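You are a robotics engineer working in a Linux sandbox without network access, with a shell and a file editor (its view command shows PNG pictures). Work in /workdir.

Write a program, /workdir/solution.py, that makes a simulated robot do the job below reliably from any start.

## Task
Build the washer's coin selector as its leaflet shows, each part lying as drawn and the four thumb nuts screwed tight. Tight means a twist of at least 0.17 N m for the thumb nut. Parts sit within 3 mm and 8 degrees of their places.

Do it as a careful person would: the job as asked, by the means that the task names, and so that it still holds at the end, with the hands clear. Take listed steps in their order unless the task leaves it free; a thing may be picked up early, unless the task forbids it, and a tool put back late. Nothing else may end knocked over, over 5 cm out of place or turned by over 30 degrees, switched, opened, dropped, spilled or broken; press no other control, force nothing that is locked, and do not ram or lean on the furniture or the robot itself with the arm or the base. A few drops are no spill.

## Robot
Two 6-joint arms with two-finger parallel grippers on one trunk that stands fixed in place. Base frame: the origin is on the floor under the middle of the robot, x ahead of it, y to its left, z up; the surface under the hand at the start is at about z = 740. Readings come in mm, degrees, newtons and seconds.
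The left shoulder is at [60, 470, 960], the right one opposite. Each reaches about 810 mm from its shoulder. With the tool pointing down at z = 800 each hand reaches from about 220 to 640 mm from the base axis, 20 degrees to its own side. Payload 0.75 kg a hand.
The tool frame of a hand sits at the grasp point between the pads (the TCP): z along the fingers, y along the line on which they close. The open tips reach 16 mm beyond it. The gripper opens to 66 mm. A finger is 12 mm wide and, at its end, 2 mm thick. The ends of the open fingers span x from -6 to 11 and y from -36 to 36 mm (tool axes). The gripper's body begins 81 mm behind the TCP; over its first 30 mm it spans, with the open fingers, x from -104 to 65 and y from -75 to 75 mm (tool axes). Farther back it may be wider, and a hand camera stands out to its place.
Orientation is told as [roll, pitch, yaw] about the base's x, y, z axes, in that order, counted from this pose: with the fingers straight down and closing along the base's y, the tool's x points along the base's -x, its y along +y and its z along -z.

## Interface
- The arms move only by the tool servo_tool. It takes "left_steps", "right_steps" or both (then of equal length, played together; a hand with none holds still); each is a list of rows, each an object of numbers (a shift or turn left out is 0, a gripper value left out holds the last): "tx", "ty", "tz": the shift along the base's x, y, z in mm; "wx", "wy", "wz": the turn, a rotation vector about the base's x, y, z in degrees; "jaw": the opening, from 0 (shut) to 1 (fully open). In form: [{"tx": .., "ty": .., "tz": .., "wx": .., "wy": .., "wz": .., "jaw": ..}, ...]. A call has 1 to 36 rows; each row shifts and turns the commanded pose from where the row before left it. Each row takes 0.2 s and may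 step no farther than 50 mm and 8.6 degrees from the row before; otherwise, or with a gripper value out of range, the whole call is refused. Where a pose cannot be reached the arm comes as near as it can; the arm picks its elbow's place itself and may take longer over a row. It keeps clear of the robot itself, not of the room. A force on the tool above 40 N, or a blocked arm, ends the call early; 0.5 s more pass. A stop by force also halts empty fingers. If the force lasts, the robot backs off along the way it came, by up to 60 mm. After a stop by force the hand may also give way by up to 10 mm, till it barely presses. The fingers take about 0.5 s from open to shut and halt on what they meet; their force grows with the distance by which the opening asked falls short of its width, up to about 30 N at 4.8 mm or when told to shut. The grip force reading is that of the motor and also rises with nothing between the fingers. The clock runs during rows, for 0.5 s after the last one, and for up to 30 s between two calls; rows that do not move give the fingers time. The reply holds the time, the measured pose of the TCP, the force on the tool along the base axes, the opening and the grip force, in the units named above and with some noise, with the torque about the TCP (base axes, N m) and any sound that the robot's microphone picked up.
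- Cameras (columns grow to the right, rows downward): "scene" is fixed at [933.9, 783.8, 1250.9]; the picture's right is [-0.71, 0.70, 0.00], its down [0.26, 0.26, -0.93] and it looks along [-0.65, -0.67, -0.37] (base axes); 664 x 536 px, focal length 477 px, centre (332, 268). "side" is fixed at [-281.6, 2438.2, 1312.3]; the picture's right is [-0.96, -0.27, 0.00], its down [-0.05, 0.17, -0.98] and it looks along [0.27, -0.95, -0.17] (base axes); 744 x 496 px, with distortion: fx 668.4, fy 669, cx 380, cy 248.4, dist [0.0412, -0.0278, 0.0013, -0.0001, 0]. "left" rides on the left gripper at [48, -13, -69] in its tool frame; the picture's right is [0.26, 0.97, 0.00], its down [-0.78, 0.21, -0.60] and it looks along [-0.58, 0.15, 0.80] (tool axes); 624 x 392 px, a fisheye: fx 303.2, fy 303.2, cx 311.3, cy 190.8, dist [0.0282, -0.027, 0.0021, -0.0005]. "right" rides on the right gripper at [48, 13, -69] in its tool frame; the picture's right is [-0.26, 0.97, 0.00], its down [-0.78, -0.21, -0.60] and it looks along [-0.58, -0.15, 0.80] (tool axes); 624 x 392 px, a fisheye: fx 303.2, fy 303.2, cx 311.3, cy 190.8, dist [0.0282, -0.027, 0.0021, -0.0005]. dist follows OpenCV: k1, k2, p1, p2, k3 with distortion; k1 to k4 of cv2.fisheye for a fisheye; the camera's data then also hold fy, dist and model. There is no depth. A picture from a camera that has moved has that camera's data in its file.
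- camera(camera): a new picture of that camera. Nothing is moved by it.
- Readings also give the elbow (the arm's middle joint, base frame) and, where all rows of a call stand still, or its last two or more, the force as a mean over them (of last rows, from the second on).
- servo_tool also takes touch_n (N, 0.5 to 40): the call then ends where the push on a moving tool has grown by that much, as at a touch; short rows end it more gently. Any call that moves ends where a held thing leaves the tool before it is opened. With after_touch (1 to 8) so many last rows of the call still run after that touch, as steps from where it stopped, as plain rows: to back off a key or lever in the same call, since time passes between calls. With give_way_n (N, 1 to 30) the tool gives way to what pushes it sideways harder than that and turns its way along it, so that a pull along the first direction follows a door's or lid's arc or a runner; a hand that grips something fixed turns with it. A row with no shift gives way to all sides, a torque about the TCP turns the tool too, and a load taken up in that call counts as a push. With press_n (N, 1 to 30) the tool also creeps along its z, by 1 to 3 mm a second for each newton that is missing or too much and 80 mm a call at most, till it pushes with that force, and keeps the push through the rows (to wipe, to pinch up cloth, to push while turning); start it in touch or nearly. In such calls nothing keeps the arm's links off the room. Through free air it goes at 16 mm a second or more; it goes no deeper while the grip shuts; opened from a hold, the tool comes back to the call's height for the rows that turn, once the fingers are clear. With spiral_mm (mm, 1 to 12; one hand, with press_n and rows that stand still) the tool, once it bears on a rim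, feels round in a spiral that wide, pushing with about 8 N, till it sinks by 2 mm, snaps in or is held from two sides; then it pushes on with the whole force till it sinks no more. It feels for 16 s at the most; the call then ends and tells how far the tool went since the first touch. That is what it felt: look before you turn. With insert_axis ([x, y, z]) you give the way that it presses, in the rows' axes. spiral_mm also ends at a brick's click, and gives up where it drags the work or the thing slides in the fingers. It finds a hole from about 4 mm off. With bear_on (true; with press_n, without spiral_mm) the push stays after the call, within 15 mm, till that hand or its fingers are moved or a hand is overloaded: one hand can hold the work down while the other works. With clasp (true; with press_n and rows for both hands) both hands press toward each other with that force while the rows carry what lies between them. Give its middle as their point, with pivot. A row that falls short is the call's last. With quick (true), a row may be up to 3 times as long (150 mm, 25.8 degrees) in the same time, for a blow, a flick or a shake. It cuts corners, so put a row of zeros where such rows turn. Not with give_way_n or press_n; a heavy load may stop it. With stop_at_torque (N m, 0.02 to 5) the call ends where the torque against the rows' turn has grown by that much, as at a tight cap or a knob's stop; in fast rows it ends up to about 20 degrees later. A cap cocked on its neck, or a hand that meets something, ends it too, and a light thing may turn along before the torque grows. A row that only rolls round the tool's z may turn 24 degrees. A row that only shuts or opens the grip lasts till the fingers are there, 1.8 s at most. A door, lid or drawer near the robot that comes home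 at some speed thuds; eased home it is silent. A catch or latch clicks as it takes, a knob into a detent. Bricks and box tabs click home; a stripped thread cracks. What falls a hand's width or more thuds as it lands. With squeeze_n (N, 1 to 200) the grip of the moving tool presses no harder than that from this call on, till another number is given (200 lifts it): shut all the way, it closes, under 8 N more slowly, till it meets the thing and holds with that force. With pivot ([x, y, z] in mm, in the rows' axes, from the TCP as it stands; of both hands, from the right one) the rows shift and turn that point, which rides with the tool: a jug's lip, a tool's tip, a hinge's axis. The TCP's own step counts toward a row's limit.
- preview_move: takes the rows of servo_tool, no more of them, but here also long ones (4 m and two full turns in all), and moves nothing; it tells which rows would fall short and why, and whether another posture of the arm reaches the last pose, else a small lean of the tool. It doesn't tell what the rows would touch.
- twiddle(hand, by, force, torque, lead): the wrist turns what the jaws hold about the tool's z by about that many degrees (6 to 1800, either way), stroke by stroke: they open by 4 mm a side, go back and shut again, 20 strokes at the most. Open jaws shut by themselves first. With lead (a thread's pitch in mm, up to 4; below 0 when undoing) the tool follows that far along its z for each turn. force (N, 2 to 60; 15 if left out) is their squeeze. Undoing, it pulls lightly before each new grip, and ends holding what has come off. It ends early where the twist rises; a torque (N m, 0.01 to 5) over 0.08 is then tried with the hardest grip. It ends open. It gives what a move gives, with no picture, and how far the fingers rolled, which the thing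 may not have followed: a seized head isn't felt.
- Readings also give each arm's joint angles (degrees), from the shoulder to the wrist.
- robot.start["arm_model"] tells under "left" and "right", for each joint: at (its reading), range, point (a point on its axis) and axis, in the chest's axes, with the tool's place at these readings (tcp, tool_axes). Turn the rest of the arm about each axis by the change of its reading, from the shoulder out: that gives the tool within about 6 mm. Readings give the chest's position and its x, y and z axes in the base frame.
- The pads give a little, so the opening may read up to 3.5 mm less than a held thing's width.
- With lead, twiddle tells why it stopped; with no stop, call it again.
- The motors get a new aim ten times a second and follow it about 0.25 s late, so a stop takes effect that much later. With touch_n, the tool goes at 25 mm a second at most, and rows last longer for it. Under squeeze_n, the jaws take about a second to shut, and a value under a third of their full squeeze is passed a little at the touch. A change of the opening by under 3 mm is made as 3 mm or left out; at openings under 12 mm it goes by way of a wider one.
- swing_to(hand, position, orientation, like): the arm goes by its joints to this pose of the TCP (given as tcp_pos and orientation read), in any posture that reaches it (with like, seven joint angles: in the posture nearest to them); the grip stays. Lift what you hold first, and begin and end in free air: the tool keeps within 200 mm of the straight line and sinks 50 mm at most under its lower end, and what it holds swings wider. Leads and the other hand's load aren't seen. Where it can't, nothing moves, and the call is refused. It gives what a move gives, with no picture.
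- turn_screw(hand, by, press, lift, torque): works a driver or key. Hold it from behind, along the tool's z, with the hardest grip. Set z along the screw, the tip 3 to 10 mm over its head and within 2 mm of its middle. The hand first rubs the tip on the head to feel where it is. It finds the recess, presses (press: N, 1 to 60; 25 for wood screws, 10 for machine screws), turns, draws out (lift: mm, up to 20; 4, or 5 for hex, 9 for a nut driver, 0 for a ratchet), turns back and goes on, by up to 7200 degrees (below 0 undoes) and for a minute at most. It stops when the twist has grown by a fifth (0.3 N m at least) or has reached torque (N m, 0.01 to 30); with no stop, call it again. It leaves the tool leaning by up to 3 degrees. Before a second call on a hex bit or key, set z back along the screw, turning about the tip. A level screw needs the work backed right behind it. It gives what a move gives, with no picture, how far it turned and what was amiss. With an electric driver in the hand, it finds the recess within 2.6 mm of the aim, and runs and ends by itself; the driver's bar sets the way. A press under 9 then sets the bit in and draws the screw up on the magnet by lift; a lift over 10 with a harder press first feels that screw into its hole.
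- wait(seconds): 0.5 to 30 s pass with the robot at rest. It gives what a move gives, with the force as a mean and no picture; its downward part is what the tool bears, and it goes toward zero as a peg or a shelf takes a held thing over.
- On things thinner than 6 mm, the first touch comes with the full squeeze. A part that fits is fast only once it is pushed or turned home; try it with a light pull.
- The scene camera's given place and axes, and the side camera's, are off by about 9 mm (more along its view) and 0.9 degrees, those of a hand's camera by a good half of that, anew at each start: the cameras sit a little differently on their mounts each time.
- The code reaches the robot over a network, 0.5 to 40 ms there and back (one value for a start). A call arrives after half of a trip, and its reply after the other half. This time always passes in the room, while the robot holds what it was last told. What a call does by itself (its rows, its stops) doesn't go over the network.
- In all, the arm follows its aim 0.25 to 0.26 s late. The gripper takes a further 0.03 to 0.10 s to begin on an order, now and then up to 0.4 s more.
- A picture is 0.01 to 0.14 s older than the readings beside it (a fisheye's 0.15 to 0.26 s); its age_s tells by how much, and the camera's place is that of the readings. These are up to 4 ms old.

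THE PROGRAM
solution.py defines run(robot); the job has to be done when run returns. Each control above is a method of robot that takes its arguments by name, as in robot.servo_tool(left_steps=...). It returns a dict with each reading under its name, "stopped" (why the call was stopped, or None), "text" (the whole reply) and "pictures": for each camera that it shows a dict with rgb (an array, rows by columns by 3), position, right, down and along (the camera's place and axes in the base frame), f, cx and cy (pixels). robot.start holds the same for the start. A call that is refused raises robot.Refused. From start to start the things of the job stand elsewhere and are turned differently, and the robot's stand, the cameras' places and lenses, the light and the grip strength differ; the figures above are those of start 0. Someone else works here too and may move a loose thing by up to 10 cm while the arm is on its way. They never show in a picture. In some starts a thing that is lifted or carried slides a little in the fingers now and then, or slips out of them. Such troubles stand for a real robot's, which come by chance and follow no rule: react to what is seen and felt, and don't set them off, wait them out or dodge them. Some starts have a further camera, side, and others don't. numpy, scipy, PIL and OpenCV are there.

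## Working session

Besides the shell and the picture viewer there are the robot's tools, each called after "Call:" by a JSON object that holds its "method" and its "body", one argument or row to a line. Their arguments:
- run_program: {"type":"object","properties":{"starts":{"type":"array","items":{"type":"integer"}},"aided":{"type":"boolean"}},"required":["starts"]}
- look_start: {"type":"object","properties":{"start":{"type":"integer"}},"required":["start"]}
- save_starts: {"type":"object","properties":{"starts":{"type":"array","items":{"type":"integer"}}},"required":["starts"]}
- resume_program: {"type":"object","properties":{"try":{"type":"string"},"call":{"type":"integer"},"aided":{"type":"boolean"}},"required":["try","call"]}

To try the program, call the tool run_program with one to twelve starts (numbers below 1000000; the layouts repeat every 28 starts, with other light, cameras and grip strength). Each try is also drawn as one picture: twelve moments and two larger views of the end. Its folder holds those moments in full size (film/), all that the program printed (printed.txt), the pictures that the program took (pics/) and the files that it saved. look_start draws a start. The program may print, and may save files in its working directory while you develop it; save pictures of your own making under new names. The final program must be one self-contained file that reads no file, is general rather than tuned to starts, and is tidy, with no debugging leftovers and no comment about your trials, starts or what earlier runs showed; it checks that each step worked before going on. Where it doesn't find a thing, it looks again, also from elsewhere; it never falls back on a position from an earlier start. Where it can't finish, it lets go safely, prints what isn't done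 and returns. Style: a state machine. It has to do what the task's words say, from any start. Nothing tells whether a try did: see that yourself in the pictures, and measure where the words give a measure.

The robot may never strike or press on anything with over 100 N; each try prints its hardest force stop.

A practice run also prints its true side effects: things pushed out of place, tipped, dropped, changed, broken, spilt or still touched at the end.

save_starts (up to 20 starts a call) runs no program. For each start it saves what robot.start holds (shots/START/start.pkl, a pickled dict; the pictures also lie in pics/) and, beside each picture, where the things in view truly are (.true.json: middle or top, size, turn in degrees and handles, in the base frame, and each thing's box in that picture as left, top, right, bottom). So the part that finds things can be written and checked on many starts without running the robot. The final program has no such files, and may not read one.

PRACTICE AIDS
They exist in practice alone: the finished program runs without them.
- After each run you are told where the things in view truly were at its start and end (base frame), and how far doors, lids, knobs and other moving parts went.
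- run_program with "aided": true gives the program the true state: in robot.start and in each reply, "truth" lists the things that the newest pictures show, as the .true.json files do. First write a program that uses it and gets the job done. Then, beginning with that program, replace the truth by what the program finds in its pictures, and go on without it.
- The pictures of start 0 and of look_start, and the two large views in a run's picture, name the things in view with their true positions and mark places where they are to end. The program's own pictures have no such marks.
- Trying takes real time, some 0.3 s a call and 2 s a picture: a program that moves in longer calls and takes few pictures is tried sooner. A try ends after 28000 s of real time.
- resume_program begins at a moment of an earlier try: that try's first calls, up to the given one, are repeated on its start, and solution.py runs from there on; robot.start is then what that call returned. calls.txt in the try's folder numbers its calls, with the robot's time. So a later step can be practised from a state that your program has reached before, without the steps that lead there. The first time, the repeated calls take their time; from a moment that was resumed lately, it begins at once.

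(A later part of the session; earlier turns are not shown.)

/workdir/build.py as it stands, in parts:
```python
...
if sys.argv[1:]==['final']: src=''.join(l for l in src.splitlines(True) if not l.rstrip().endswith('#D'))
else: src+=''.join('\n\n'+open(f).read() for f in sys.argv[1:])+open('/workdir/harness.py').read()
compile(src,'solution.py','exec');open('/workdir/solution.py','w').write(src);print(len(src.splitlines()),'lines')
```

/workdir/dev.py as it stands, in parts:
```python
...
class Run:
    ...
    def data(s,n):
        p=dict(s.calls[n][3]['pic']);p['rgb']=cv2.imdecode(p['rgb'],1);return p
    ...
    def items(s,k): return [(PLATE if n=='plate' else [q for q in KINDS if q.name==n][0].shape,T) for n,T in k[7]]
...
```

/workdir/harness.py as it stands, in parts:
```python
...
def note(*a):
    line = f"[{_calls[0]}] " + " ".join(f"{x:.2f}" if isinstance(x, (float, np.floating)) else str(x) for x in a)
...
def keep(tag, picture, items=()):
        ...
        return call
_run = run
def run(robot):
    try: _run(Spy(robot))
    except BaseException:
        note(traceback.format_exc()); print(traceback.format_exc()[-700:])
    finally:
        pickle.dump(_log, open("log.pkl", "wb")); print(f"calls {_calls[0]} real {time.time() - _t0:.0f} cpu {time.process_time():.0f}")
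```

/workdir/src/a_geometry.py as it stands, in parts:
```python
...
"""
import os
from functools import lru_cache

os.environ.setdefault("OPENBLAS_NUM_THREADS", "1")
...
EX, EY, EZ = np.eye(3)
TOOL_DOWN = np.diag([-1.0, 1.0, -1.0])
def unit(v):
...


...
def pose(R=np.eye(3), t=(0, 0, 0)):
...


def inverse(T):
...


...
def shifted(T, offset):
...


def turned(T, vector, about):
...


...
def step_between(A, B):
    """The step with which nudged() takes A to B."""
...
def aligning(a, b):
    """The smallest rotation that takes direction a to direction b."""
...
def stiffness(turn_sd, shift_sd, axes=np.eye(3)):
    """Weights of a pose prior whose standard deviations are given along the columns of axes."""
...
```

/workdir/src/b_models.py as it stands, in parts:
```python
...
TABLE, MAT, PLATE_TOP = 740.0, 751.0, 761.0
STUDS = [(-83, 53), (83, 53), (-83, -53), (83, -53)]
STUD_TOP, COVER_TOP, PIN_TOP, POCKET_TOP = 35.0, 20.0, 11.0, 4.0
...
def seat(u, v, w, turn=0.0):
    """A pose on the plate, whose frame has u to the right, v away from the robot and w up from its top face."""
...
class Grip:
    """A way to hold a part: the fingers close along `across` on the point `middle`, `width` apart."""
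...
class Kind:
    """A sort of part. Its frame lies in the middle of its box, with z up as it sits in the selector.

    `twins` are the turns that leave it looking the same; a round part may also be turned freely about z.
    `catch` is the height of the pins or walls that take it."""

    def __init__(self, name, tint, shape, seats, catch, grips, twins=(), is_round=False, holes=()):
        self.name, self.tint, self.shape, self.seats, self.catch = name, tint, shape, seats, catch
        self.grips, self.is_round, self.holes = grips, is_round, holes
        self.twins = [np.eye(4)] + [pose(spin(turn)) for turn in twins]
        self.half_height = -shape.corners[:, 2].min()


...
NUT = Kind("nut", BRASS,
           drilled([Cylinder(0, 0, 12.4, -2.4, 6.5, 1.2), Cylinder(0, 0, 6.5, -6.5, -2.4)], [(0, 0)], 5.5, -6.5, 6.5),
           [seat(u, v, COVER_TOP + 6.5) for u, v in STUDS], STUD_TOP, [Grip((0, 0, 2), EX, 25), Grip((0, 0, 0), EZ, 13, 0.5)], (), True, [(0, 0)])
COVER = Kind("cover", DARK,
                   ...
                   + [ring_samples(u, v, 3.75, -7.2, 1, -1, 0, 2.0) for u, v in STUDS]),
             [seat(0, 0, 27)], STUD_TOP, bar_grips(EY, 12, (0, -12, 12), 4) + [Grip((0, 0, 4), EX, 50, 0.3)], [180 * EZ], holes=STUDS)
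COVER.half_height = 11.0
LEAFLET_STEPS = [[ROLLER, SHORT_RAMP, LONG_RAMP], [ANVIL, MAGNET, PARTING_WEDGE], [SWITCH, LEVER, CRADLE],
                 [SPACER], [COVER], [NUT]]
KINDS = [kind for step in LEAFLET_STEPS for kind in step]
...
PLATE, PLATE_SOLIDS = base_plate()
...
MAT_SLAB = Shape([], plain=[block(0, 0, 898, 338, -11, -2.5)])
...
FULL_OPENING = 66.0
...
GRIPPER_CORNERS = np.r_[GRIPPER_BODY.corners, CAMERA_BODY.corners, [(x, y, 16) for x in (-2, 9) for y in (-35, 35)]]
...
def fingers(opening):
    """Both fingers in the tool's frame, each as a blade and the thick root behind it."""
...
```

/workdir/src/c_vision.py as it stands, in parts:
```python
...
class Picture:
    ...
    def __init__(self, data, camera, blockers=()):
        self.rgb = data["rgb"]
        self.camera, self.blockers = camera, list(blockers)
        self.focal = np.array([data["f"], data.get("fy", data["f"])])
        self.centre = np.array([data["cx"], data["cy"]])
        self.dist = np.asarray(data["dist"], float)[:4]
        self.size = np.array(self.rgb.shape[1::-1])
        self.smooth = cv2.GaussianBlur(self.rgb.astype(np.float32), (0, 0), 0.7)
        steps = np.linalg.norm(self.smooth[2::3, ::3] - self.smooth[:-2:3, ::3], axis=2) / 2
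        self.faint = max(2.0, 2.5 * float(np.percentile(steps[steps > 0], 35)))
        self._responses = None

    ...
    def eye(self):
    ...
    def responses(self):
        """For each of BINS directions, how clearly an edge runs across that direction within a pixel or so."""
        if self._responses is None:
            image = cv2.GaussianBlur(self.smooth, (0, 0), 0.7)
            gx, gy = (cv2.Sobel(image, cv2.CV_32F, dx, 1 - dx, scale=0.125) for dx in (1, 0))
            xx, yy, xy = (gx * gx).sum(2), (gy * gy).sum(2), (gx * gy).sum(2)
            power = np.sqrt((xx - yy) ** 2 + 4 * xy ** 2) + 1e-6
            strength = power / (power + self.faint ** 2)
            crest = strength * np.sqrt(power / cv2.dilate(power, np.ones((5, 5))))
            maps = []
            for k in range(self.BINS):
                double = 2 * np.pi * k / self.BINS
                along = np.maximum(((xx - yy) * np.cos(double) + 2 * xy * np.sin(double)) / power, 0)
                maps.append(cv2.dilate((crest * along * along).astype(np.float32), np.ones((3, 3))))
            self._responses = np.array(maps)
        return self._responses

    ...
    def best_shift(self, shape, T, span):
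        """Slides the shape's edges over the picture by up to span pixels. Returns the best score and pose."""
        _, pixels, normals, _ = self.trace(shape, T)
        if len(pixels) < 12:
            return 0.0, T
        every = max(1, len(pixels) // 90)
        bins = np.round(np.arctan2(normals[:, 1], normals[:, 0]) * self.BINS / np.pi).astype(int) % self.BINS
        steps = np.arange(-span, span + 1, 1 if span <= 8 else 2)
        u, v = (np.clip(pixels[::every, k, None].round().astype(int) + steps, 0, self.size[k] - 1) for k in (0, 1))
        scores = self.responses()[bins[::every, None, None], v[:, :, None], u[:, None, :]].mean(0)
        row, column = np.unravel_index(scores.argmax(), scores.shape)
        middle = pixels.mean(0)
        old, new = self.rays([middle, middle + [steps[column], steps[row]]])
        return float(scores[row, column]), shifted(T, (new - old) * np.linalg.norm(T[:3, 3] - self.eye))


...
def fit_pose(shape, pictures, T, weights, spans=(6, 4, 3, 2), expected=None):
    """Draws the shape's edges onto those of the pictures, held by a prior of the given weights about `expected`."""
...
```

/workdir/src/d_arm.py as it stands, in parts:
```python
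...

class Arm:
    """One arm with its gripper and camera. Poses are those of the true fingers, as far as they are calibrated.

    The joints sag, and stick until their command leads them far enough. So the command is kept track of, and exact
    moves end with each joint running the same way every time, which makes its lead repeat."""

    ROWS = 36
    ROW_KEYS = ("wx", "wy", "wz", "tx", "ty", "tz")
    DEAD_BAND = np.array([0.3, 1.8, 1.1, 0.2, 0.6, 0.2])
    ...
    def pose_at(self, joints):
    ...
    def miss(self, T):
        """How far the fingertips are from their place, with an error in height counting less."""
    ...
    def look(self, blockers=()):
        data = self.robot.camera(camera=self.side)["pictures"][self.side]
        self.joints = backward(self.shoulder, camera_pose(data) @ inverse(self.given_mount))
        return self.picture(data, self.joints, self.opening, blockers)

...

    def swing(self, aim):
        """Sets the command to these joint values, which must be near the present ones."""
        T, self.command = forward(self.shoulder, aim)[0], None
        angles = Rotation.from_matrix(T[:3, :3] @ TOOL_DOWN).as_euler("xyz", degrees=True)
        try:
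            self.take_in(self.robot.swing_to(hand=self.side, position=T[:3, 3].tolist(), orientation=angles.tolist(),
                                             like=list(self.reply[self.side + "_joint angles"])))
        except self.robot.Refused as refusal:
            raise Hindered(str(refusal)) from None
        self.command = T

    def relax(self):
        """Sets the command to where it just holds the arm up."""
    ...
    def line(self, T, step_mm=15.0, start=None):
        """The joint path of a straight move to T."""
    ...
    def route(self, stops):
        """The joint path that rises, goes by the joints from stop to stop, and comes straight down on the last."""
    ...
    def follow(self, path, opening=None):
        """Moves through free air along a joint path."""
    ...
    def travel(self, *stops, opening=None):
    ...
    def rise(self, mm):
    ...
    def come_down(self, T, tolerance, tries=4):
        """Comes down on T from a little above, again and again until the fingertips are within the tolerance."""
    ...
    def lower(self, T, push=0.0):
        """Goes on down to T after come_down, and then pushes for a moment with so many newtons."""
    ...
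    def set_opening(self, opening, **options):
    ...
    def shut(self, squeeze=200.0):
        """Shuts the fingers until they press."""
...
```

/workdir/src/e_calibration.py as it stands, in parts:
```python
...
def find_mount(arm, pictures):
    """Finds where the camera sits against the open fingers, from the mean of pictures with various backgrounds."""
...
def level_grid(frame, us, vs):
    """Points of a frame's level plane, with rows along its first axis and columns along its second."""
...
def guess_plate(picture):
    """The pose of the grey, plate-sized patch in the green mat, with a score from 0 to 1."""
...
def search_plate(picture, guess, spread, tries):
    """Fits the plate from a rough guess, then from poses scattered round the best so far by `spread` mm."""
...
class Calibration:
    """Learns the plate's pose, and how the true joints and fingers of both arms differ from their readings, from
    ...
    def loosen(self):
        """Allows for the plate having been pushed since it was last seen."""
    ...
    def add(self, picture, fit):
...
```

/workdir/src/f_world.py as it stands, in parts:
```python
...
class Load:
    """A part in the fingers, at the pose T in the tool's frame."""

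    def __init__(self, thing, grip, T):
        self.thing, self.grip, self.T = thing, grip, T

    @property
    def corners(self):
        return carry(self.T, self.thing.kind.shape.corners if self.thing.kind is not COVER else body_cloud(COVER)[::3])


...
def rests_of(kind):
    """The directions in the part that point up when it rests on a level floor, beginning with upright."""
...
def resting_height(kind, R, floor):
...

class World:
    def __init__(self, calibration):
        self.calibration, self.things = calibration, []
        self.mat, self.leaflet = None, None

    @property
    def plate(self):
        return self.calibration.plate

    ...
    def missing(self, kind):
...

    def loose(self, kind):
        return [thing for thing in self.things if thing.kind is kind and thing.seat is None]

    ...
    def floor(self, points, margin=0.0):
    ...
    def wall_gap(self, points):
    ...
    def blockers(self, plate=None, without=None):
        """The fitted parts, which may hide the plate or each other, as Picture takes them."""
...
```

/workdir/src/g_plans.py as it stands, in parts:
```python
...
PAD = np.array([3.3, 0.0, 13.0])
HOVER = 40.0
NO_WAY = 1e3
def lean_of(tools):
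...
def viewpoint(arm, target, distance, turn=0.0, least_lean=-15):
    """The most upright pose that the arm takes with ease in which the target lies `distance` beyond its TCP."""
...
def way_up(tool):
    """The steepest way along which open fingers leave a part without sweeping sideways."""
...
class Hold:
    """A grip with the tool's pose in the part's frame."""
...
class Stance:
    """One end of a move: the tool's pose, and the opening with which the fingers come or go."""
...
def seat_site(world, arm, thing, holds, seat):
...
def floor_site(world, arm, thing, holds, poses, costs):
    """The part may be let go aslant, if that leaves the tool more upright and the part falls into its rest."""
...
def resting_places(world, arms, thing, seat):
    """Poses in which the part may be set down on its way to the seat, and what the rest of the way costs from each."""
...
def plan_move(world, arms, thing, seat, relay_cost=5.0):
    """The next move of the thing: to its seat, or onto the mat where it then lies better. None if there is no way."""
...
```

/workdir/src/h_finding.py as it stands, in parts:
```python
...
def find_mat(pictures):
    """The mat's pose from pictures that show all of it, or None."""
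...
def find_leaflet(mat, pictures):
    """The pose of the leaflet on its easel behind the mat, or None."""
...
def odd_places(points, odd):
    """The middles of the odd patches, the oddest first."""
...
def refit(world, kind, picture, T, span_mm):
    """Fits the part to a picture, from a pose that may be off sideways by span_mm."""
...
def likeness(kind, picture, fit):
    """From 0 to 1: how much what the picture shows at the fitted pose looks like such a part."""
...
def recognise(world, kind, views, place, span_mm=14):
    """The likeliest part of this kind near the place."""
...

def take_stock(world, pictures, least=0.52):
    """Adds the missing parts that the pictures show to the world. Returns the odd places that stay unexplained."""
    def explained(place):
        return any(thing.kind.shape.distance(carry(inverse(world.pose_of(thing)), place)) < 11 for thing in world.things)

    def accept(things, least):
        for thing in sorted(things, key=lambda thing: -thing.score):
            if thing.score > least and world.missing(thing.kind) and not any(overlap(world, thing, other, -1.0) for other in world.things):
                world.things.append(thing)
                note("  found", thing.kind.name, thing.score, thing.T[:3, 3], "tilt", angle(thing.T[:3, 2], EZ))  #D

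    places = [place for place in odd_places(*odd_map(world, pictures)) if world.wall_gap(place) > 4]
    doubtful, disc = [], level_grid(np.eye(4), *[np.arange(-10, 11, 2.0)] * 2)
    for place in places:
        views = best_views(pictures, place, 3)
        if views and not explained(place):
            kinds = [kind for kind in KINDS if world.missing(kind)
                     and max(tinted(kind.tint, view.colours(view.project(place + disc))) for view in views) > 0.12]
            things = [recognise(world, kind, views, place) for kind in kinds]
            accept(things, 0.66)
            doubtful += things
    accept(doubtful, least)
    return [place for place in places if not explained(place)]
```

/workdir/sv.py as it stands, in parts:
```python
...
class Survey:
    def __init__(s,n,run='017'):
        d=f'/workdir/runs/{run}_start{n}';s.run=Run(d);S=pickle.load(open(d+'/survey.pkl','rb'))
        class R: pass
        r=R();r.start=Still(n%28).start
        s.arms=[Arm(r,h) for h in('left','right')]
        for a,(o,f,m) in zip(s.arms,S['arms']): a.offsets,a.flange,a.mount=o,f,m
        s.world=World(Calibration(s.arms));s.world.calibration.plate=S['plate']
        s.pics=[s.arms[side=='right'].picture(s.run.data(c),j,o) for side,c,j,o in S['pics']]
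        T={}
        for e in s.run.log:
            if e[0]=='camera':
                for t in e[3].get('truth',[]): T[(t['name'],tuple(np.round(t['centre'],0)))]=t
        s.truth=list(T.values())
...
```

```bash
cd /workdir; python3 - <<'E'
import re
def sub(f,a,b,n=1):
    s=open(f).read(); assert a in s,(f,a); open(f,'w').write(s.replace(a,b,n))
sub('src/a_geometry.py','import os\nfrom functools','import os\nfrom collections import Counter\nfrom functools')
sub('src/c_vision.py','maps.append(cv2.dilate((crest * along * along).astype(np.float32), np.ones((3, 3))))','maps.append(cv2.dilate(np.uint8(255 * crest * along * along), np.ones((3, 3))))')
sub('src/c_vision.py','v[:, :, None], u[:, None, :]].mean(0)','v[:, :, None], u[:, None, :]].mean(0) / 255')
sub('src/f_world.py','''    """A part in the fingers, at the pose T in the tool's frame."""

    def __init__(self, thing, grip, T):
        self.thing, self.grip, self.T = thing, grip, T
''','''    """A part in the fingers, at the pose T in the tool's frame. `anchor` is that pose as the grip left it."""

    def __init__(self, thing, grip, T):
        self.thing, self.grip, self.T, self.anchor = thing, grip, T, T
''')
sub('src/f_world.py','''    def loose(self, kind):''','''    def open_seats(self, kind):
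        return [seat for seat in kind.seats if not any(thing.seat is seat for thing in self.things)]

    def loose(self, kind):''')
sub('src/f_world.py','''class World:''','''def nearest_twin(kind, T, like):
    """Among the poses in which the part looks as it does at T, the one that is turned most like `like`."""
    twins = [T @ twin for twin in kind.twins]
    if kind.is_round:
        twins = [pose(aligning(like[:3, 2], twin[:3, 2]) @ like[:3, :3], T[:3, 3]) for twin in twins]
    return min(twins, key=lambda twin: np.linalg.norm(step_between(like, twin)[:3]))


def pinched(kind, grip, T):
    """The part's pose in the tool's frame after the pads have squared and centred it, from the pose T before."""
    across, middle = T[:3, :3] @ grip.across, carry(T, grip.middle)
    by_flank = kind.is_round and abs(grip.across[2]) < 0.5
    R = aligning(T[:3, 2], T[:3, 2] * [1, 0, 1]) if by_flank else aligning(across, EY * np.sign(across[1]))
    return pose(R @ T[:3, :3], R @ (T[:3, 3] - middle) + middle * [1, 0, 1])


def settled(kind, T, floor):
    """The pose into which a part falls that is let go at T just over a level floor."""
    if kind.is_round:
        ups = [EZ, -EZ, unit(T[2, :3] * [1, 1, 0])]
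    else:
        ups = [twin[:3, :3] @ up for up in rests_of(kind) for twin in kind.twins]
    R = aligning(T[:3, :3] @ max(ups, key=lambda up: up @ T[2, :3]), EZ) @ T[:3, :3]
    return pose(R, [*T[:2, 3], resting_height(kind, R, floor)])


class World:''')
E
cat > src/i_job.py <<'E'


# ------------------------------------------------------------------------------------------------ the job

NEAR_VIEWS = [(290, 20), (430, 20), (430, 180), (290, 180), (290, 340), (430, 340), (430, 500), (290, 500)]
FAR_VIEWS = [20, 180, 340, 500]
# Views of the plate for calibration: the tool's turn, its least lean, its distance, and the aim's offset.
PLATE_VIEWS = [(0, 0, 130, 0, 0), (80, 0, 110, 0, 0), (-80, 0, 110, 0, 0), (0, 30, 100, 0, 0), (0, -10, 80, -20, 60)]


class PlateLost(Exception):
    """The plate is not where it was."""


class Job:
    """The state machine. Each state is a method that returns the next state, or None at the end."""

    def __init__(self, robot):
        self.arms = [Arm(robot, side) for side in ("left", "right")]
        self.world = World(Calibration(self.arms))
        self.odd_places, self.last_place = [], None
        self.arm = self.thing = self.seat = self.move = self.stance = self.goal = None
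        self.counts = Counter()

    def run(self, state):
        while state:
            note("==", state.__name__, getattr(getattr(self.thing, "kind", None), "name", ""), getattr(self.arm, "side", ""))  #D
            checkpoint(self, state)  #D
            try:
                state = state()
            except Slipped:
                state = self.slipped
            except Hindered as error:
                note("hindered", error)  #D
                state = self.hindered
            except PlateLost:
                state = self.find_plate

    def too_often(self, what, limit):
        self.counts[what] += 1
        return self.counts[what] > limit

    # ---- moving and looking

    def park(self, arm):
        self.steer(arm, pose(TOOL_DOWN, (300, 430 * arm.sign, 940)))

    def steer(self, arm, T, opening=None):
        """Travels to T, by way of stops nearer to the shoulder if the straight route would graze a wall."""
        def drawn_in(T, mm):
            return shifted(T, mm * unit((arm.shoulder - T[:3, 3]) * [1, 1, 0]))

        def gap(stops):
            points = np.r_[GRIPPER_CORNERS, arm.load.corners] if arm.load else GRIPPER_CORNERS
            return min(self.world.wall_gap(carry(arm.pose_at(joints), points)) for joints in arm.route(stops))

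        ways = [[T]] + [[drawn_in(arm.tool, mm), drawn_in(T, mm), T] for mm in (50, 100)]
        arm.travel(*(ways[0] if self.world.mat is None else max(ways, key=lambda stops: min(round(gap(stops)), 15))), opening=opening)

    def go(self, arm, T, opening=None):
        for other in self.arms:
            if other is not arm and other.tool[1, 3] * other.sign < 380:
                self.park(other)
        self.arm = arm
        self.steer(arm, T, opening)

    def look(self, without=None):
        world = self.world
        return self.arm.look([] if world.mat is None else [(MAT_SLAB, world.mat, 0.0), *world.blockers(without=without)])

    def view(self, arm, target, distance, turn=0.0, least_lean=-15):
        self.go(arm, viewpoint(arm, np.asarray(target, float), distance, turn, least_lean), None if arm.load else FULL_OPENING)
        return self.look()

    def nearest_arm(self, place):
        return min(self.arms, key=lambda arm: np.linalg.norm(arm.shoulder - place))

    def sight_plate(self, picture):
        """Finds the plate in a near picture and learns from it. Returns its pose as this posture of the arm has it."""
        world = self.world
        fit = fit_pose(PLATE, [picture], picture.best_shift(PLATE, world.plate, 6)[1], stiffness(1, 3), expected=world.plate)
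        if fit.score < 0.45:
            fit = max(fit, search_plate(picture, world.plate, 6, 10), key=lambda fit: fit.score)
        step = step_between(world.plate, fit.T)
        note("  sight", fit.score, fit.count, step)  #D
        keep("plate", picture, [("plate", fit.T)])  #D
        if fit.score < 0.38:
            raise PlateLost
        if np.linalg.norm(step[3:5]) > 3 or abs(step[2]) > 1.5:
            world.calibration.loosen()
        world.calibration.add(picture, fit)
        return picture.arm.pose_at(picture.joints) @ inverse(picture.tool) @ fit.T

    def sight_load(self, picture):
        """Finds how the part lies in the fingers, also if it has slid. Returns whether it was seen."""
        load, tool = picture.arm.load, picture.tool
        kind = load.thing.kind

        def fitted(T, looseness):
            prior = stiffness([1.0, 2.0 * looseness, 1.0], [1.2 * looseness, 0.4, looseness], tool[:3, :3])
            return fit_pose(kind.shape, [picture], tool @ T, prior, (5, 3, 2))

        fit = fitted(load.anchor, 1.0)
        if fit.score < 0.5:
            starts = [shifted(turned(load.anchor, tip * EY, PAD), [x, 0, z])
                      for tip in (-20, -10, 0, 10, 20) for x in (-6, -3, 0, 3, 6) for z in (-4, 0, 4, 8)]
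            starts.sort(key=lambda T: -picture.best_shift(kind.shape, tool @ T, 4)[0])
            slid = max((fitted(T, 2.0) for T in starts[:6]), key=lambda fit: fit.score)
            note("  slid?", fit.score, slid.score, step_between(load.anchor, inverse(tool) @ slid.T))  #D
            if slid.score > fit.score + 0.12:
                fit, load.anchor = slid, inverse(tool) @ slid.T
        note("  load", fit.score, fit.weakest, step_between(load.anchor, inverse(tool) @ fit.T), (inverse(tool) @ fit.T)[:3, 3])  #D
        keep("load", picture, [(kind, fit.T)])  #D
        if fit.score > 0.3:
            load.T = inverse(tool) @ fit.T
        picture.blockers.append((kind.shape, tool @ load.T, 1.0))
        return fit.score > 0.3

    def aim(self):
        """Looks at the load and the plate. Returns the tool's pose at which the load would be in its seat."""
        picture = self.look()
        self.sight_load(picture)
        return self.sight_plate(picture) @ self.goal @ inverse(self.arm.load.T)

    def let_go(self, opening):
        """Opens the fingers and draws them back."""
        arm = self.arm
        arm.load = None
        arm.set_opening(opening)
        arm.follow(arm.line(shifted(arm.tool, HOVER * way_up(arm.tool)), 6.0))

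    # ---- states: taking stock

    def survey(self):
        """Looks over the bench, calibrates both arms on the plate, and finds the parts."""
        world, pictures = self.world, []
        if self.too_often("survey", 3):
            return self.finish
        shift = 25 * (self.counts["survey"] - 1)
        for arm in self.arms:
            taken = [self.view(arm, (x + shift, (y + shift) * arm.sign, MAT), 170) for x, y in NEAR_VIEWS]
            if not find_mount(arm, taken):
                return self.survey
            pictures += taken
        guess = max((guess_plate(picture.anew()) for picture in pictures if abs(picture.eye[1]) < 330), key=lambda found: found[0])[1]
        far = []
        for arm in sorted(self.arms, key=lambda arm: -arm.sign * guess[1, 3]):
            for turn, lean, distance, x, y in PLATE_VIEWS:
                picture = self.view(arm, guess[:3, 3] + [x, y * arm.sign, 0], distance, turn, lean)
                is_first = not world.calibration.counts[arm.side]
                fit = search_plate(picture, guess_plate(picture)[1] if is_first else guess, 8 if is_first else 4, 12)
                note("  plate", fit.score, fit.count, step_between(guess, fit.T))  #D
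                if fit.score > 0.45:
                    world.calibration.add(picture, fit)
                    guess = world.plate
            if world.calibration.counts[arm.side] < 3:
                return self.survey
            far += [self.view(arm, (guess[0, 3] + 110, y * arm.sign, MAT), 170, 0, 10) for y in FAR_VIEWS]
        pictures = [picture.anew() for picture in pictures + far]
        world.mat = find_mat(pictures)
        if world.mat is None:
            return self.survey
        world.leaflet = find_leaflet(world.mat, [picture for picture in pictures[-len(far):] if abs(picture.eye[1]) < 300])
        for picture in pictures:
            picture.blockers.append((MAT_SLAB, world.mat, 0.0))
        self.odd_places = take_stock(world, pictures)
        return self.choose

    def search(self):
        """Looks for a missing part: round where it was last, at the places that looked odd, then all over the bench."""
        world = self.world
        if self.last_place is not None:
            place, self.last_place = self.last_place, None
            pictures = [self.view(self.nearest_arm(place), place, 150, turn) for turn in (0, 60, -60)]
            self.odd_places = take_stock(world, pictures) + self.odd_places
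        elif self.odd_places:
            place = self.odd_places.pop(0)
            take_stock(world, [self.view(self.nearest_arm(place), place, 85, turn) for turn in (-30, 30)], near=place)
        elif self.too_often("sweep", 3):
            return self.finish
        else:
            turn = 35 * (-1) ** self.counts["sweep"]
            spots = level_grid(world.mat, np.arange(-480, 481, 160), (-130, 10, 150)).reshape(-1, 3)
            self.odd_places = take_stock(world, [self.view(self.nearest_arm(spot), spot, 170, turn) for spot in spots])
        return self.choose

    def find_plate(self):
        """Finds the plate again after it has moved."""
        world = self.world
        if self.too_often("plate lost", 8):
            return self.finish
        for turn in (0, 50, -50):
            picture = self.view(self.arm, world.plate[:3, 3], 140, turn)
            fit = max((search_plate(picture, guess, 8, 12) for guess in (world.plate, guess_plate(picture)[1])), key=lambda fit: fit.score)
            note("  plate", fit.score, fit.count, step_between(world.plate, fit.T))  #D
            if fit.score > 0.42:
                world.calibration.loosen()
                world.calibration.add(picture, fit)
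                return self.carry if self.arm.load else self.choose
        return self.find_plate

    # ---- states: moving a part

    def choose(self):
        """Takes up the leaflet's next open step, and plans a part's next move."""
        world = self.world
        for thing in world.things:
            if thing.kind is NUT and thing.seat is not None and not thing.is_tight:
                self.thing = thing
                return self.tighten
        kinds = next((step for step in LEAFLET_STEPS if any(map(world.open_seats, step))), None)
        if kinds is None:
            return self.finish
        for kind in kinds:
            if world.missing(kind):
                return self.search
            for self.thing, self.seat in pairings(world, self.arms, kind):
                self.move = plan_move(world, self.arms, self.thing, self.seat, 5.0 * (1 + self.counts["relay", id(self.seat)]))
                if self.move:
                    note("  plan", kind.name, self.move.arm.side, "cost", self.move.cost, "seat" if self.move.to_seat else "relay", "leans", lean_of(self.move.pick.tool), lean_of(self.move.place.tool), "width", self.move.hold.grip.width, self.thing.T[:3, 3])  #D
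                    return self.finish if self.too_often(("move", id(self.seat)), 14) else self.approach
        return self.finish

    def approach(self):
        """Hovers over the part and makes sure that it lies as planned."""
        thing, pick = self.thing, self.move.pick
        self.go(self.move.arm, shifted(pick.tool, HOVER * way_up(pick.tool)), min(pick.opening + 16, FULL_OPENING))
        picture = self.look()
        seen = recognise(self.world, thing.kind, [picture], thing.T[:3, 3])
        note("  seen", seen.score, step_between(thing.T, nearest_twin(thing.kind, seen.T, thing.T)))  #D
        keep("seen", picture, [(thing.kind, seen.T)])  #D
        if seen.score < 0.42:
            return self.lose()
        change = self.correct(seen.T)
        return self.grasp if np.linalg.norm(change[:3]) < 10 and np.linalg.norm(change[3:]) < 16 else self.choose

    def correct(self, T):
        """Takes T as the part's pose, and lets the planned pick follow. Returns the change."""
        old, new = self.thing.T, nearest_twin(self.thing.kind, T, self.thing.T)
        self.thing.T, self.move.pick.tool = new, new @ inverse(old) @ self.move.pick.tool
        return step_between(old, new)

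    def lose(self):
        self.world.things.remove(self.thing)
        self.last_place = np.r_[self.thing.T[:2, 3], MAT]
        return self.choose

    def grasp(self):
        """Goes down round the part, shuts the fingers, lifts it and checks that it is held."""
        arm, thing, pick, grip = self.arm, self.thing, self.move.pick, self.move.hold.grip
        arm.follow(arm.line(shifted(pick.tool, 20 * way_up(pick.tool)), 8.0))
        for is_down in (False, True):
            picture = self.look()
            fit = refit(self.world, thing.kind, picture, thing.T, 3)
            note("  near", fit.score, fit.weakest, step_between(thing.T, fit.T))  #D
            keep("near", picture, [(thing.kind, fit.T)])  #D
            if fit.score < 0.3:
                self.let_go(pick.opening)
                return self.choose
            self.correct(fit.T)
            if not is_down:
                arm.follow(arm.line(shifted(pick.tool, 9 * way_up(pick.tool)), 8.0), pick.opening)
            if not is_down or arm.miss(pick.tool) > 2.5:
                arm.come_down(pick.tool, 1.2, 3)
        before = arm.tool
        arm.shut()
        note("  grip", arm.opening, "of", grip.width, arm.reply[arm.side + "_finger_force"], step_between(before, arm.tool))  #D
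        if not -4 < arm.opening - grip.width < 1.5:
            self.let_go(pick.opening)
            return self.choose
        arm.load = Load(thing, grip, pinched(thing.kind, grip, inverse(before) @ thing.T))
        arm.rise(30)
        self.sight_load(self.look())
        arm.load.anchor = arm.load.T
        return self.carry

    def carry(self):
        """Plans where the part goes, as it now lies in the fingers."""
        world, arm, thing = self.world, self.arm, self.thing
        hold = Hold(arm.load.grip, inverse(arm.load.T))
        self.stance = self.move.to_seat and seat_site(world, arm, thing, [hold], self.seat).best(0, 60)
        if self.stance:
            self.goal = inverse(world.plate) @ self.stance.tool @ arm.load.T
            return self.insert
        self.counts["relay", id(self.seat)] += 1
        poses, costs = resting_places(world, self.arms, thing, self.seat)
        self.stance = poses and floor_site(world, arm, thing, [hold], poses, costs).best(0, NO_WAY)
        if not self.stance:
            self.stance = Stance(thing.T @ hold.tool, self.move.pick.opening, 0.0)
        return self.set_down

    def set_down(self):
        """Lays the part on the mat."""
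        arm, thing, T = self.arm, self.thing, self.stance.tool
        self.go(arm, shifted(T, 12 * EZ))
        arm.come_down(shifted(T, 3 * EZ), 2.0, 1)
        arm.lower(shifted(T, -EZ), 1.5)
        part = arm.tool @ arm.load.T
        thing.T = settled(thing.kind, part, float(self.world.floor(part[:3, 3])))
        self.let_go(self.stance.opening)
        return self.choose

    def insert(self):
        """Brings the part over its pins, studs or pocket, and feels it in."""
        arm, kind = self.arm, self.thing.kind
        self.go(arm, shifted(self.stance.tool, (kind.catch + 14) * EZ))
        arm.follow(arm.line(shifted(self.aim(), (kind.catch + 6) * EZ), 5.0))
        for nudge in (0, 0, 1, -1, 2, -2):
            offset = nudge * unit(np.cross(arm.tool[:3, 1], EZ))
            for _ in range(3):
                T = shifted(self.aim(), offset)
                if arm.miss(shifted(T, (kind.catch + 2) * EZ)) < 0.6:
                    break
                arm.come_down(shifted(T, (kind.catch + 2) * EZ), 0.5, 3)
            arm.lower(shifted(T, (kind.catch - 4.5) * EZ), 2.5)
            note("  peck", nudge, step_between(T @ arm.load.T, arm.tool @ arm.load.T))  #D
            if ((arm.tool - T) @ arm.load.T)[2, 3] < kind.catch - 2.5:
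                break
            arm.come_down(shifted(T, (kind.catch + 2) * EZ), 0.5, 1)
        else:
            self.move.to_seat = False
            return self.carry
        arm.lower(shifted(T, kind.short_of_seat * EZ), 3.0)
        note("  home", step_between(T @ arm.load.T, arm.tool @ arm.load.T))  #D
        self.aim()  #D
        self.let_go(self.stance.opening)
        return self.check

    def check(self):
        """Looks whether the part sits in its seat."""
        thing, kind = self.thing, self.thing.kind
        thing.seat = self.seat
        self.arm.set_opening(FULL_OPENING)
        picture = self.look(without=thing)
        T = self.sight_plate(self.arm.picture(picture.data, picture.joints, picture.opening, self.world.blockers())) @ self.seat
        picture = self.arm.picture(picture.data, picture.joints, picture.opening, self.world.blockers(without=thing))
        T = shifted(T, kind.short_of_seat * EZ)
        fit = fit_pose(kind.shape, [picture], T, stiffness(2, 2))
        note("  CHECK", kind.name, fit.score, likeness(kind, picture, fit), step_between(T, fit.T))  #D
        keep("check", picture, [(kind, fit.T)])  #D
        return self.choose

    def tighten(self):
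        return None

    # ---- states: troubles and the end

    def slipped(self):
        """The part has fallen: it is looked for below the fingers."""
        arm = self.arm
        self.thing.T, arm.load = arm.tool @ arm.load.T, None
        arm.rise(30)
        return self.lose()

    def hindered(self):
        """Backs away from what stopped the arm."""
        if self.too_often("hindered", 8):
            return None
        self.arm.relax()
        self.arm.rise(25)
        return self.carry if self.arm.load else self.choose if self.world.mat is not None else self.survey

    def finish(self):
        """Takes the hands away and tells what is not done."""
        for arm in sorted(self.arms, key=lambda arm: arm is not self.arm):
            self.park(arm)
        undone = [f"{kind.name} not fitted" for kind in KINDS for _ in self.world.open_seats(kind)]
        undone += ["nut not tight" for thing in self.world.things if thing.kind is NUT and thing.seat is not None and not thing.is_tight]
        print("Not done: " + ", ".join(undone) if undone else "The coin selector is built.")


def run(robot):
    job = Job(robot)
    job.run(job.survey)
E
python3 - <<'E'
def sub(f,a,b,n=1):
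    s=open(f).read(); assert a in s,(f,a); open(f,'w').write(s.replace(a,b,n))
import os;os.chdir('/workdir')
sub('src/b_models.py','''    `catch` is the height of the pins or walls that take it."""

    def __init__(self, name, tint, shape, seats, catch, grips, twins=(), is_round=False, holes=()):''','''    `catch` is how far over its seat it meets the pins or walls that take it, and it slides down on them until it is
    `short_of_seat` over it."""

    def __init__(self, name, tint, shape, seats, catch, grips, twins=(), is_round=False, holes=(), short_of_seat=0.0):''')
sub('src/b_models.py','self.grips, self.is_round, self.holes = grips, is_round, holes','self.grips, self.is_round, self.holes, self.short_of_seat = grips, is_round, holes, short_of_seat')
sub('src/b_models.py','for u, v in STUDS], STUD_TOP, [Grip((0, 0, 2), EX, 25), Grip((0, 0, 0), EZ, 13, 0.5)], (), True, [(0, 0)])','for u, v in STUDS], STUD_TOP - COVER_TOP,\n           [Grip((0, 0, 2), EX, 25), Grip((0, 0, 0), EZ, 13, 0.5)], (), True, [(0, 0)], 5.5)')
sub('src/b_models.py','[seat(0, 0, 27)], STUD_TOP, bar','[seat(0, 0, 27)], STUD_TOP - 16, bar')
# hand pictures as a class of their own
sub('src/d_arm.py','''class Arm:''','''class HandPicture(Picture):
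    """A picture together with the posture in which the arm took it. `others` are its blockers beside the fingers."""

    def __init__(self, arm, data, joints, opening, others=()):
        self.arm, self.joints, self.opening, self.tool = arm, joints, opening, arm.pose_at(joints)
        super().__init__(data, self.tool @ arm.mount, [(fingers(round(opening)), self.tool, 1.0), *others])

    def anew(self, others=()):
        """The same picture, placed by the arm's latest calibration."""
        return HandPicture(self.arm, self.data, self.joints, self.opening, others)


class Arm:''')
s=open('src/d_arm.py').read();a=s.index('        return self.picture(data, self.joints');b=s.index('    def swing(')
open('src/d_arm.py','w').write(s[:a]+'        return HandPicture(self, data, self.joints, self.opening, blockers)\n\n'+s[b:])
sub('src/c_vision.py','self.rgb = data["rgb"]','self.data, self.rgb = data, data["rgb"]')
sub('src/i_job.py','''self.sight_plate(self.arm.picture(picture.data, picture.joints, picture.opening, self.world.blockers()))''','self.sight_plate(picture)')
sub('src/i_job.py','picture = self.look(without=thing)','picture = self.look()')
sub('src/i_job.py','self.arm.picture(picture.data, picture.joints, picture.opening, self.world.blockers(without=thing))','picture.anew(self.world.blockers(without=thing))')
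sub('src/h_finding.py','def take_stock(world, pictures, least=0.52):','def take_stock(world, pictures, near=None, least=0.52):')
sub('src/h_finding.py','''    doubtful, disc =''','''    if near is not None:
        places = [place for place in places if np.linalg.norm(place - near) < 40] + [near]
    doubtful, disc =''')
sub('sv.py',"s.arms[side=='right'].picture(s.run.data(c),j,o)","HandPicture(s.arms[side=='right'],s.run.data(c),j,o)")
open('src/g_plans.py','a').write('''

def pairings(world, arms, kind):
    """Pairs of a loose part and an open seat, beginning with those that share out the parts best."""
    things, seats = world.loose(kind), world.open_seats(kind)

    def stretch(arm, T):
        return max(0.0, np.linalg.norm((T[:3, 3] - arm.shoulder)[:2]) - 500) ** 2

    costs = np.array([[min(stretch(arm, thing.T) + stretch(arm, world.plate @ seat) for arm in arms) for seat in seats]
                      for thing in things]).reshape(len(things), len(seats))
    best = list(zip(*linear_sum_assignment(costs)))
    return [(things[i], seats[j]) for i, j in sorted(np.ndindex(costs.shape), key=lambda pair: (pair not in best, costs[pair]))]
''')
s=open('harness.py').read()
s=s.replace('_run = run\n','''_states = {}
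_shared = {id(o): n for n, o in [((k.name, "kind"), k) for k in KINDS] + [((k.name, "seat", i), T) for k in KINDS for i, T in enumerate(k.seats)]}
_shared_back = dict([((k.name, "kind"), k) for k in KINDS] + [((k.name, "seat", i), T) for k in KINDS for i, T in enumerate(k.seats)])
_CL = ("Job", "Arm", "World", "Calibration", "Thing", "Load", "Move", "Hold", "Stance", "Grip")
import io
class _P(pickle.Pickler):
    def persistent_id(self, o):
        if isinstance(o, Spy): return ("robot",)
        if isinstance(o, type) and o.__name__ in _CL: return ("class", o.__name__)
        if isinstance(o, dict) and "pictures" in o: return ("reply", {a: b for a, b in o.items() if a != "pictures"})
        return _shared.get(id(o))
def checkpoint(job, state):
    f = io.BytesIO(); _P(f).dump((job, state.__name__)); _states[_calls[0]] = f.getvalue()
def restore(blob, robot):
    class U(pickle.Unpickler):
        def persistent_load(self, p): return robot if p[0] == "robot" else globals()[p[1]] if p[0] == "class" else p[1] if p[0] == "reply" else _shared_back[p]
    return U(io.BytesIO(blob)).load()
_run = run
if "RESUME" in globals():
    def _run(robot):
        job, name = restore(pickle.load(open(f"/workdir/runs/{RESUME[0]}/states.pkl", "rb"))[RESUME[1]], robot); _calls[0] = RESUME[1]
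        resumed(job, robot) if "resumed" in globals() else job.run(getattr(job, name))
''').replace('pickle.dump(_log, open("log.pkl", "wb"));','pickle.dump(_log, open("log.pkl", "wb")); pickle.dump(_states, open("states.pkl", "wb")); import resource; print("MB", resource.getrusage(0).ru_maxrss // 1024, end=" ");')
open('harness.py','w').write(s)
E
python3 t12.py; python3 build.py; ls runs | tail -5; ls runs/017_start0; head -5 runs/017_start0/calls.txt; free -m
```

```text
0: 18 15s long ramp 0.79 d[-1.  2. -2.] T17/18 | anvil 0.57 d[-0.  0. -1.] T1/0
  found short ramp 0.78 [ 526.99 -337.69  757.86] tilt 0.12
  found wedge 0.78 [329.28 -47.11 758.31] tilt 0.24
  found nut 0.76 [ 346.86 -119.76  758.29] tilt 0.26
  found long ramp 0.79 [ 621.26 -205.58  754.73] tilt 17.45
1: 18 21s !!nut 0.63 d[ 88. 276.  -1.] T12/0 | cradle 0.60 d[-9. -2. -3.] T90/90
  found wedge 0.83 [576.7   19.73 757.71] tilt 0.56
  found nut 0.77 [371.13 -26.19 758.04] tilt 0.46
  found spacer 0.83 [ 591.83 -134.35  758.58] tilt 0.35
  found spacer 0.85 [294.37  52.49 758.54] tilt 0.60
2: 18 15s wedge 0.75 d[ 1. -3. -2.] T90/90 | anvil 0.59 d[-3. -2. -0.] T1/0
  found nut 0.81 [363.73 324.28 759.25] tilt 0.14
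  found nut 0.79 [371.84 437.54 759.54] tilt 0.37
  found nut 0.84 [416.96 176.   759.47] tilt 0.07
  found wedge 0.75 [ 640.53 -130.18  744.22] tilt 90.23
4: 17 16s nut 0.60 d[-4. -4.  2.] T18/20 | nut 0.56 d[ 48. 110.   2.] T0/0 | cover 0.54 d[-1. -3.  0.] T0/0 | magnet 0.52 d[-2. -2.  0.] T1/0
  found wedge 0.73 [361.46 174.39 758.65] tilt 0.27
  found nut 0.71 [377.01 357.39 758.92] tilt 0.26
  found long ramp 0.76 [610.86  72.26 757.9 ] tilt 2.41
  found switch 0.74 [584.32 -21.41 757.49] tilt 0.04
9: 18 16s magnet 0.84 d[ 6. -3. -6.] T14/17 | roller 0.55 d[ 1. -0. -2.] T90/90
  found nut 0.80 [352.99 339.26 759.2 ] tilt 0.15
  found wedge 0.79 [337.79 108.38 758.42] tilt 0.13
  found short ramp 0.71 [ 373.91 -314.77  758.34] tilt 0.29
  found spacer 0.79 [378.76 462.58 758.71] tilt 0.43
14: 17 15s lever 0.54 d[-7. -4. -2.] T94/90
  found nut 0.81 [327.97 299.6  758.23] tilt 0.51
  found nut 0.72 [348.22 190.92 758.36] tilt 0.37
  found nut 0.74 [288.64  85.32 759.17] tilt 0.23
  found cradle 0.67 [ 599.08 -231.38  757.03] tilt 0.21
18: 18 14s 
  found wedge 0.84 [632.85  40.3  758.46] tilt 0.39
  found nut 0.78 [386.63 374.88 757.1 ] tilt 0.55
  found short ramp 0.76 [ 593.26 -375.76  757.76] tilt 0.28
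  found nut 0.71 [351.76 436.17 758.19] tilt 0.45
22: 17 19s spacer 0.71 d[-6. -0. -0.] T88/90 | cover 0.59 d[-9.  1. -2.] T0/0
  found nut 0.79 [ 316.83 -151.18  757.88] tilt 0.48
  found long ramp 0.74 [ 605.11 -139.07  756.6 ] tilt 0.30
  found short ramp 0.74 [ 493.83 -541.78  759.35] tilt 0.18
  found wedge 0.75 [655.96 -77.03 745.26] tilt 0.29
2077 lines
017_start18
017_start2
017_start22
017_start4
017_start9
calls.txt
film
film.png
log.pkl
notes.txt
pics
printed.txt
solution.py
survey.pkl
1 0.8 s swing_to
2 4.1 s servo_tool
3 4.9 s swing_to
4 7.2 s servo_tool
5 7.3 s camera
               total        used        free      shared  buff/cache   available
Mem:            3984         307        3532          13         367        3677
Swap:              0           0           0
```

Call:
{"method": "run_program", "body": {
  "starts": [13,16]
}}

```text
start 13: the program ran to its end; ended at 2844 s after 2552 calls; force stops 0; side effects: none; picture: runs/018_start13/film.png
truly, at the start (base frame, mm): long coin ramp middle [335.0, -52.0, 758.0], turned -114.0 degrees; short coin ramp middle [604.0, -297.0, 758.0], turned -115.0 degrees; parting wedge middle [582.0, -110.0, 758.0], turned -175.0 degrees; brake magnet middle [387.0, -57.0, 758.0], turned 52.0 degrees; gauge roller middle [479.0, -380.0, 758.0], turned -22.0 degrees; bounce anvil middle [524.0, -375.0, 758.0], turned 44.0 degrees; coin cradle middle [643.0, -174.0, 747.0], turned 10.0 degrees; return lever middle [409.0, -300.0, 758.0], turned -170.0 degrees; counting switch middle [403.0, -177.0, 758.0], turned 15.0 degrees; selector cover middle [540.0, 325.0, 776.0], turned -90.0 degrees; cover spacer middle [607.0, 118.0, 759.0], turned -146.0 degrees; cover spacer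 middle [318.0, 243.0, 759.0], turned -27.0 degrees; cover spacer middle [427.0, 324.0, 759.0], turned -146.0 degrees; cover spacer middle [329.0, 458.0, 759.0], turned 102.0 degrees; thumb nut middle [308.0, 126.0, 757.0], turned -122.0 degrees; thumb nut middle [365.0, 19.0, 757.0], turned -143.0 degrees
truly, at the end (base frame, mm): long coin ramp middle [515.0, 81.0, 768.0], turned 76.0 degrees; short coin ramp middle [475.0, 10.0, 768.0], turned -72.0 degrees; parting wedge middle [440.0, 48.0, 768.0], turned -90.0 degrees; brake magnet middle [540.0, 42.0, 768.0], turned -76.0 degrees; gauge roller middle [517.0, 14.0, 768.0], turned 81.0 degrees; bounce anvil middle [499.0, -33.0, 768.0], turned 90.0 degrees; coin cradle middle [482.0, 72.0, 773.0], turned -92.0 degrees; return lever middle [479.0, 135.0, 768.0], turned -90.0 degrees; counting switch middle [442.0, 2.0, 768.0], turned -91.0 degrees; selector cover middle [335.0, 259.0, 762.0], turned -92.0 degrees; cover spacer middle [434.0, -35.0, 769.0], turned 157.0 degrees; cover spacer middle [434.0, 131.0, 769.0], turned 164.0 degrees; cover spacer middle [540.0, -34.0, 769.0], turned -55.0 degrees; cover spacer middle [540.0, 131.0, 769.0], turned -154.0 degrees; thumb nut middle [309.0, 126.0, 757.0], turned -122.0 degrees; thumb nut middle [315.0, -75.0, 757.0], turned -137.0 degrees
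Not done: cover not fitted, nut not fitted, nut not fitted, nut not fitted, nut not fitted
MB 458 calls 2552 real 4398 cpu 119

start 16: the program ran to its end; ended at 1790 s after 1760 calls; force stops 1, the hardest at 40 N; side effects: none; picture: runs/018_start16/film.png
truly, at the start (base frame, mm): long coin ramp middle [612.0, 81.0, 758.0], turned 140.0 degrees; short coin ramp middle [445.0, -313.0, 758.0], turned -100.0 degrees; parting wedge middle [638.0, -125.0, 747.0], turned -16.0 degrees; brake magnet middle [536.0, -201.0, 758.0], turned 104.0 degrees; gauge roller middle [450.0, -253.0, 758.0], turned 106.0 degrees; bounce anvil middle [359.0, -282.0, 758.0], turned -32.0 degrees; coin cradle middle [353.0, 182.0, 758.0], turned 74.0 degrees; return lever middle [502.0, -364.0, 758.0], turned -7.0 degrees; counting switch middle [525.0, -102.0, 758.0], turned -148.0 degrees; selector cover middle [540.0, 325.0, 776.0], turned -90.0 degrees; cover spacer middle [597.0, -43.0, 759.0], turned 153.0 degrees; cover spacer middle [395.0, 95.0, 759.0], turned -60.0 degrees; cover spacer middle [296.0, 372.0, 759.0], turned -38.0 degrees; cover spacer middle [365.0, 472.0, 759.0], turned -78.0 degrees; thumb nut middle [416.0, 215.0, 757.0], turned 78.0 degrees; thumb nut middle [319.0, 103.0, 757.0], turned -27.0 degrees
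truly, at the end (base frame, mm): long coin ramp middle [514.0, 83.0, 768.0], turned 77.0 degrees; short coin ramp middle [475.0, 13.0, 768.0], turned 108.0 degrees; parting wedge middle [638.0, -125.0, 747.0], turned -16.0 degrees; brake magnet middle [342.0, 14.0, 758.0], turned -161.0 degrees; gauge roller middle [516.0, 16.0, 768.0], turned -90.0 degrees; bounce anvil middle [499.0, -32.0, 768.0], turned 91.0 degrees; coin cradle middle [355.0, 182.0, 758.0], turned 74.0 degrees; return lever middle [503.0, -364.0, 758.0], turned -7.0 degrees; counting switch middle [526.0, -102.0, 758.0], turned -148.0 degrees; selector cover middle [541.0, 325.0, 776.0], turned -90.0 degrees; cover spacer middle [598.0, -43.0, 759.0], turned 153.0 degrees; cover spacer middle [396.0, 95.0, 759.0], turned -60.0 degrees; cover spacer middle [297.0, 372.0, 759.0], turned -38.0 degrees; cover spacer middle [366.0, 472.0, 759.0], turned -78.0 degrees; thumb nut middle [417.0, 215.0, 757.0], turned 78.0 degrees; thumb nut middle [320.0, 103.0, 757.0], turned -27.0 degrees
Not done: magnet not fitted, wedge not fitted, switch not fitted, lever not fitted, cradle not fitted, spacer not fitted, spacer not fitted, spacer not fitted, spacer not fitted, cover not fitted, nut not fitted, nut not fitted, nut not fitted, nut not fitted
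MB 460 calls 1760 real 3382 cpu 95
```

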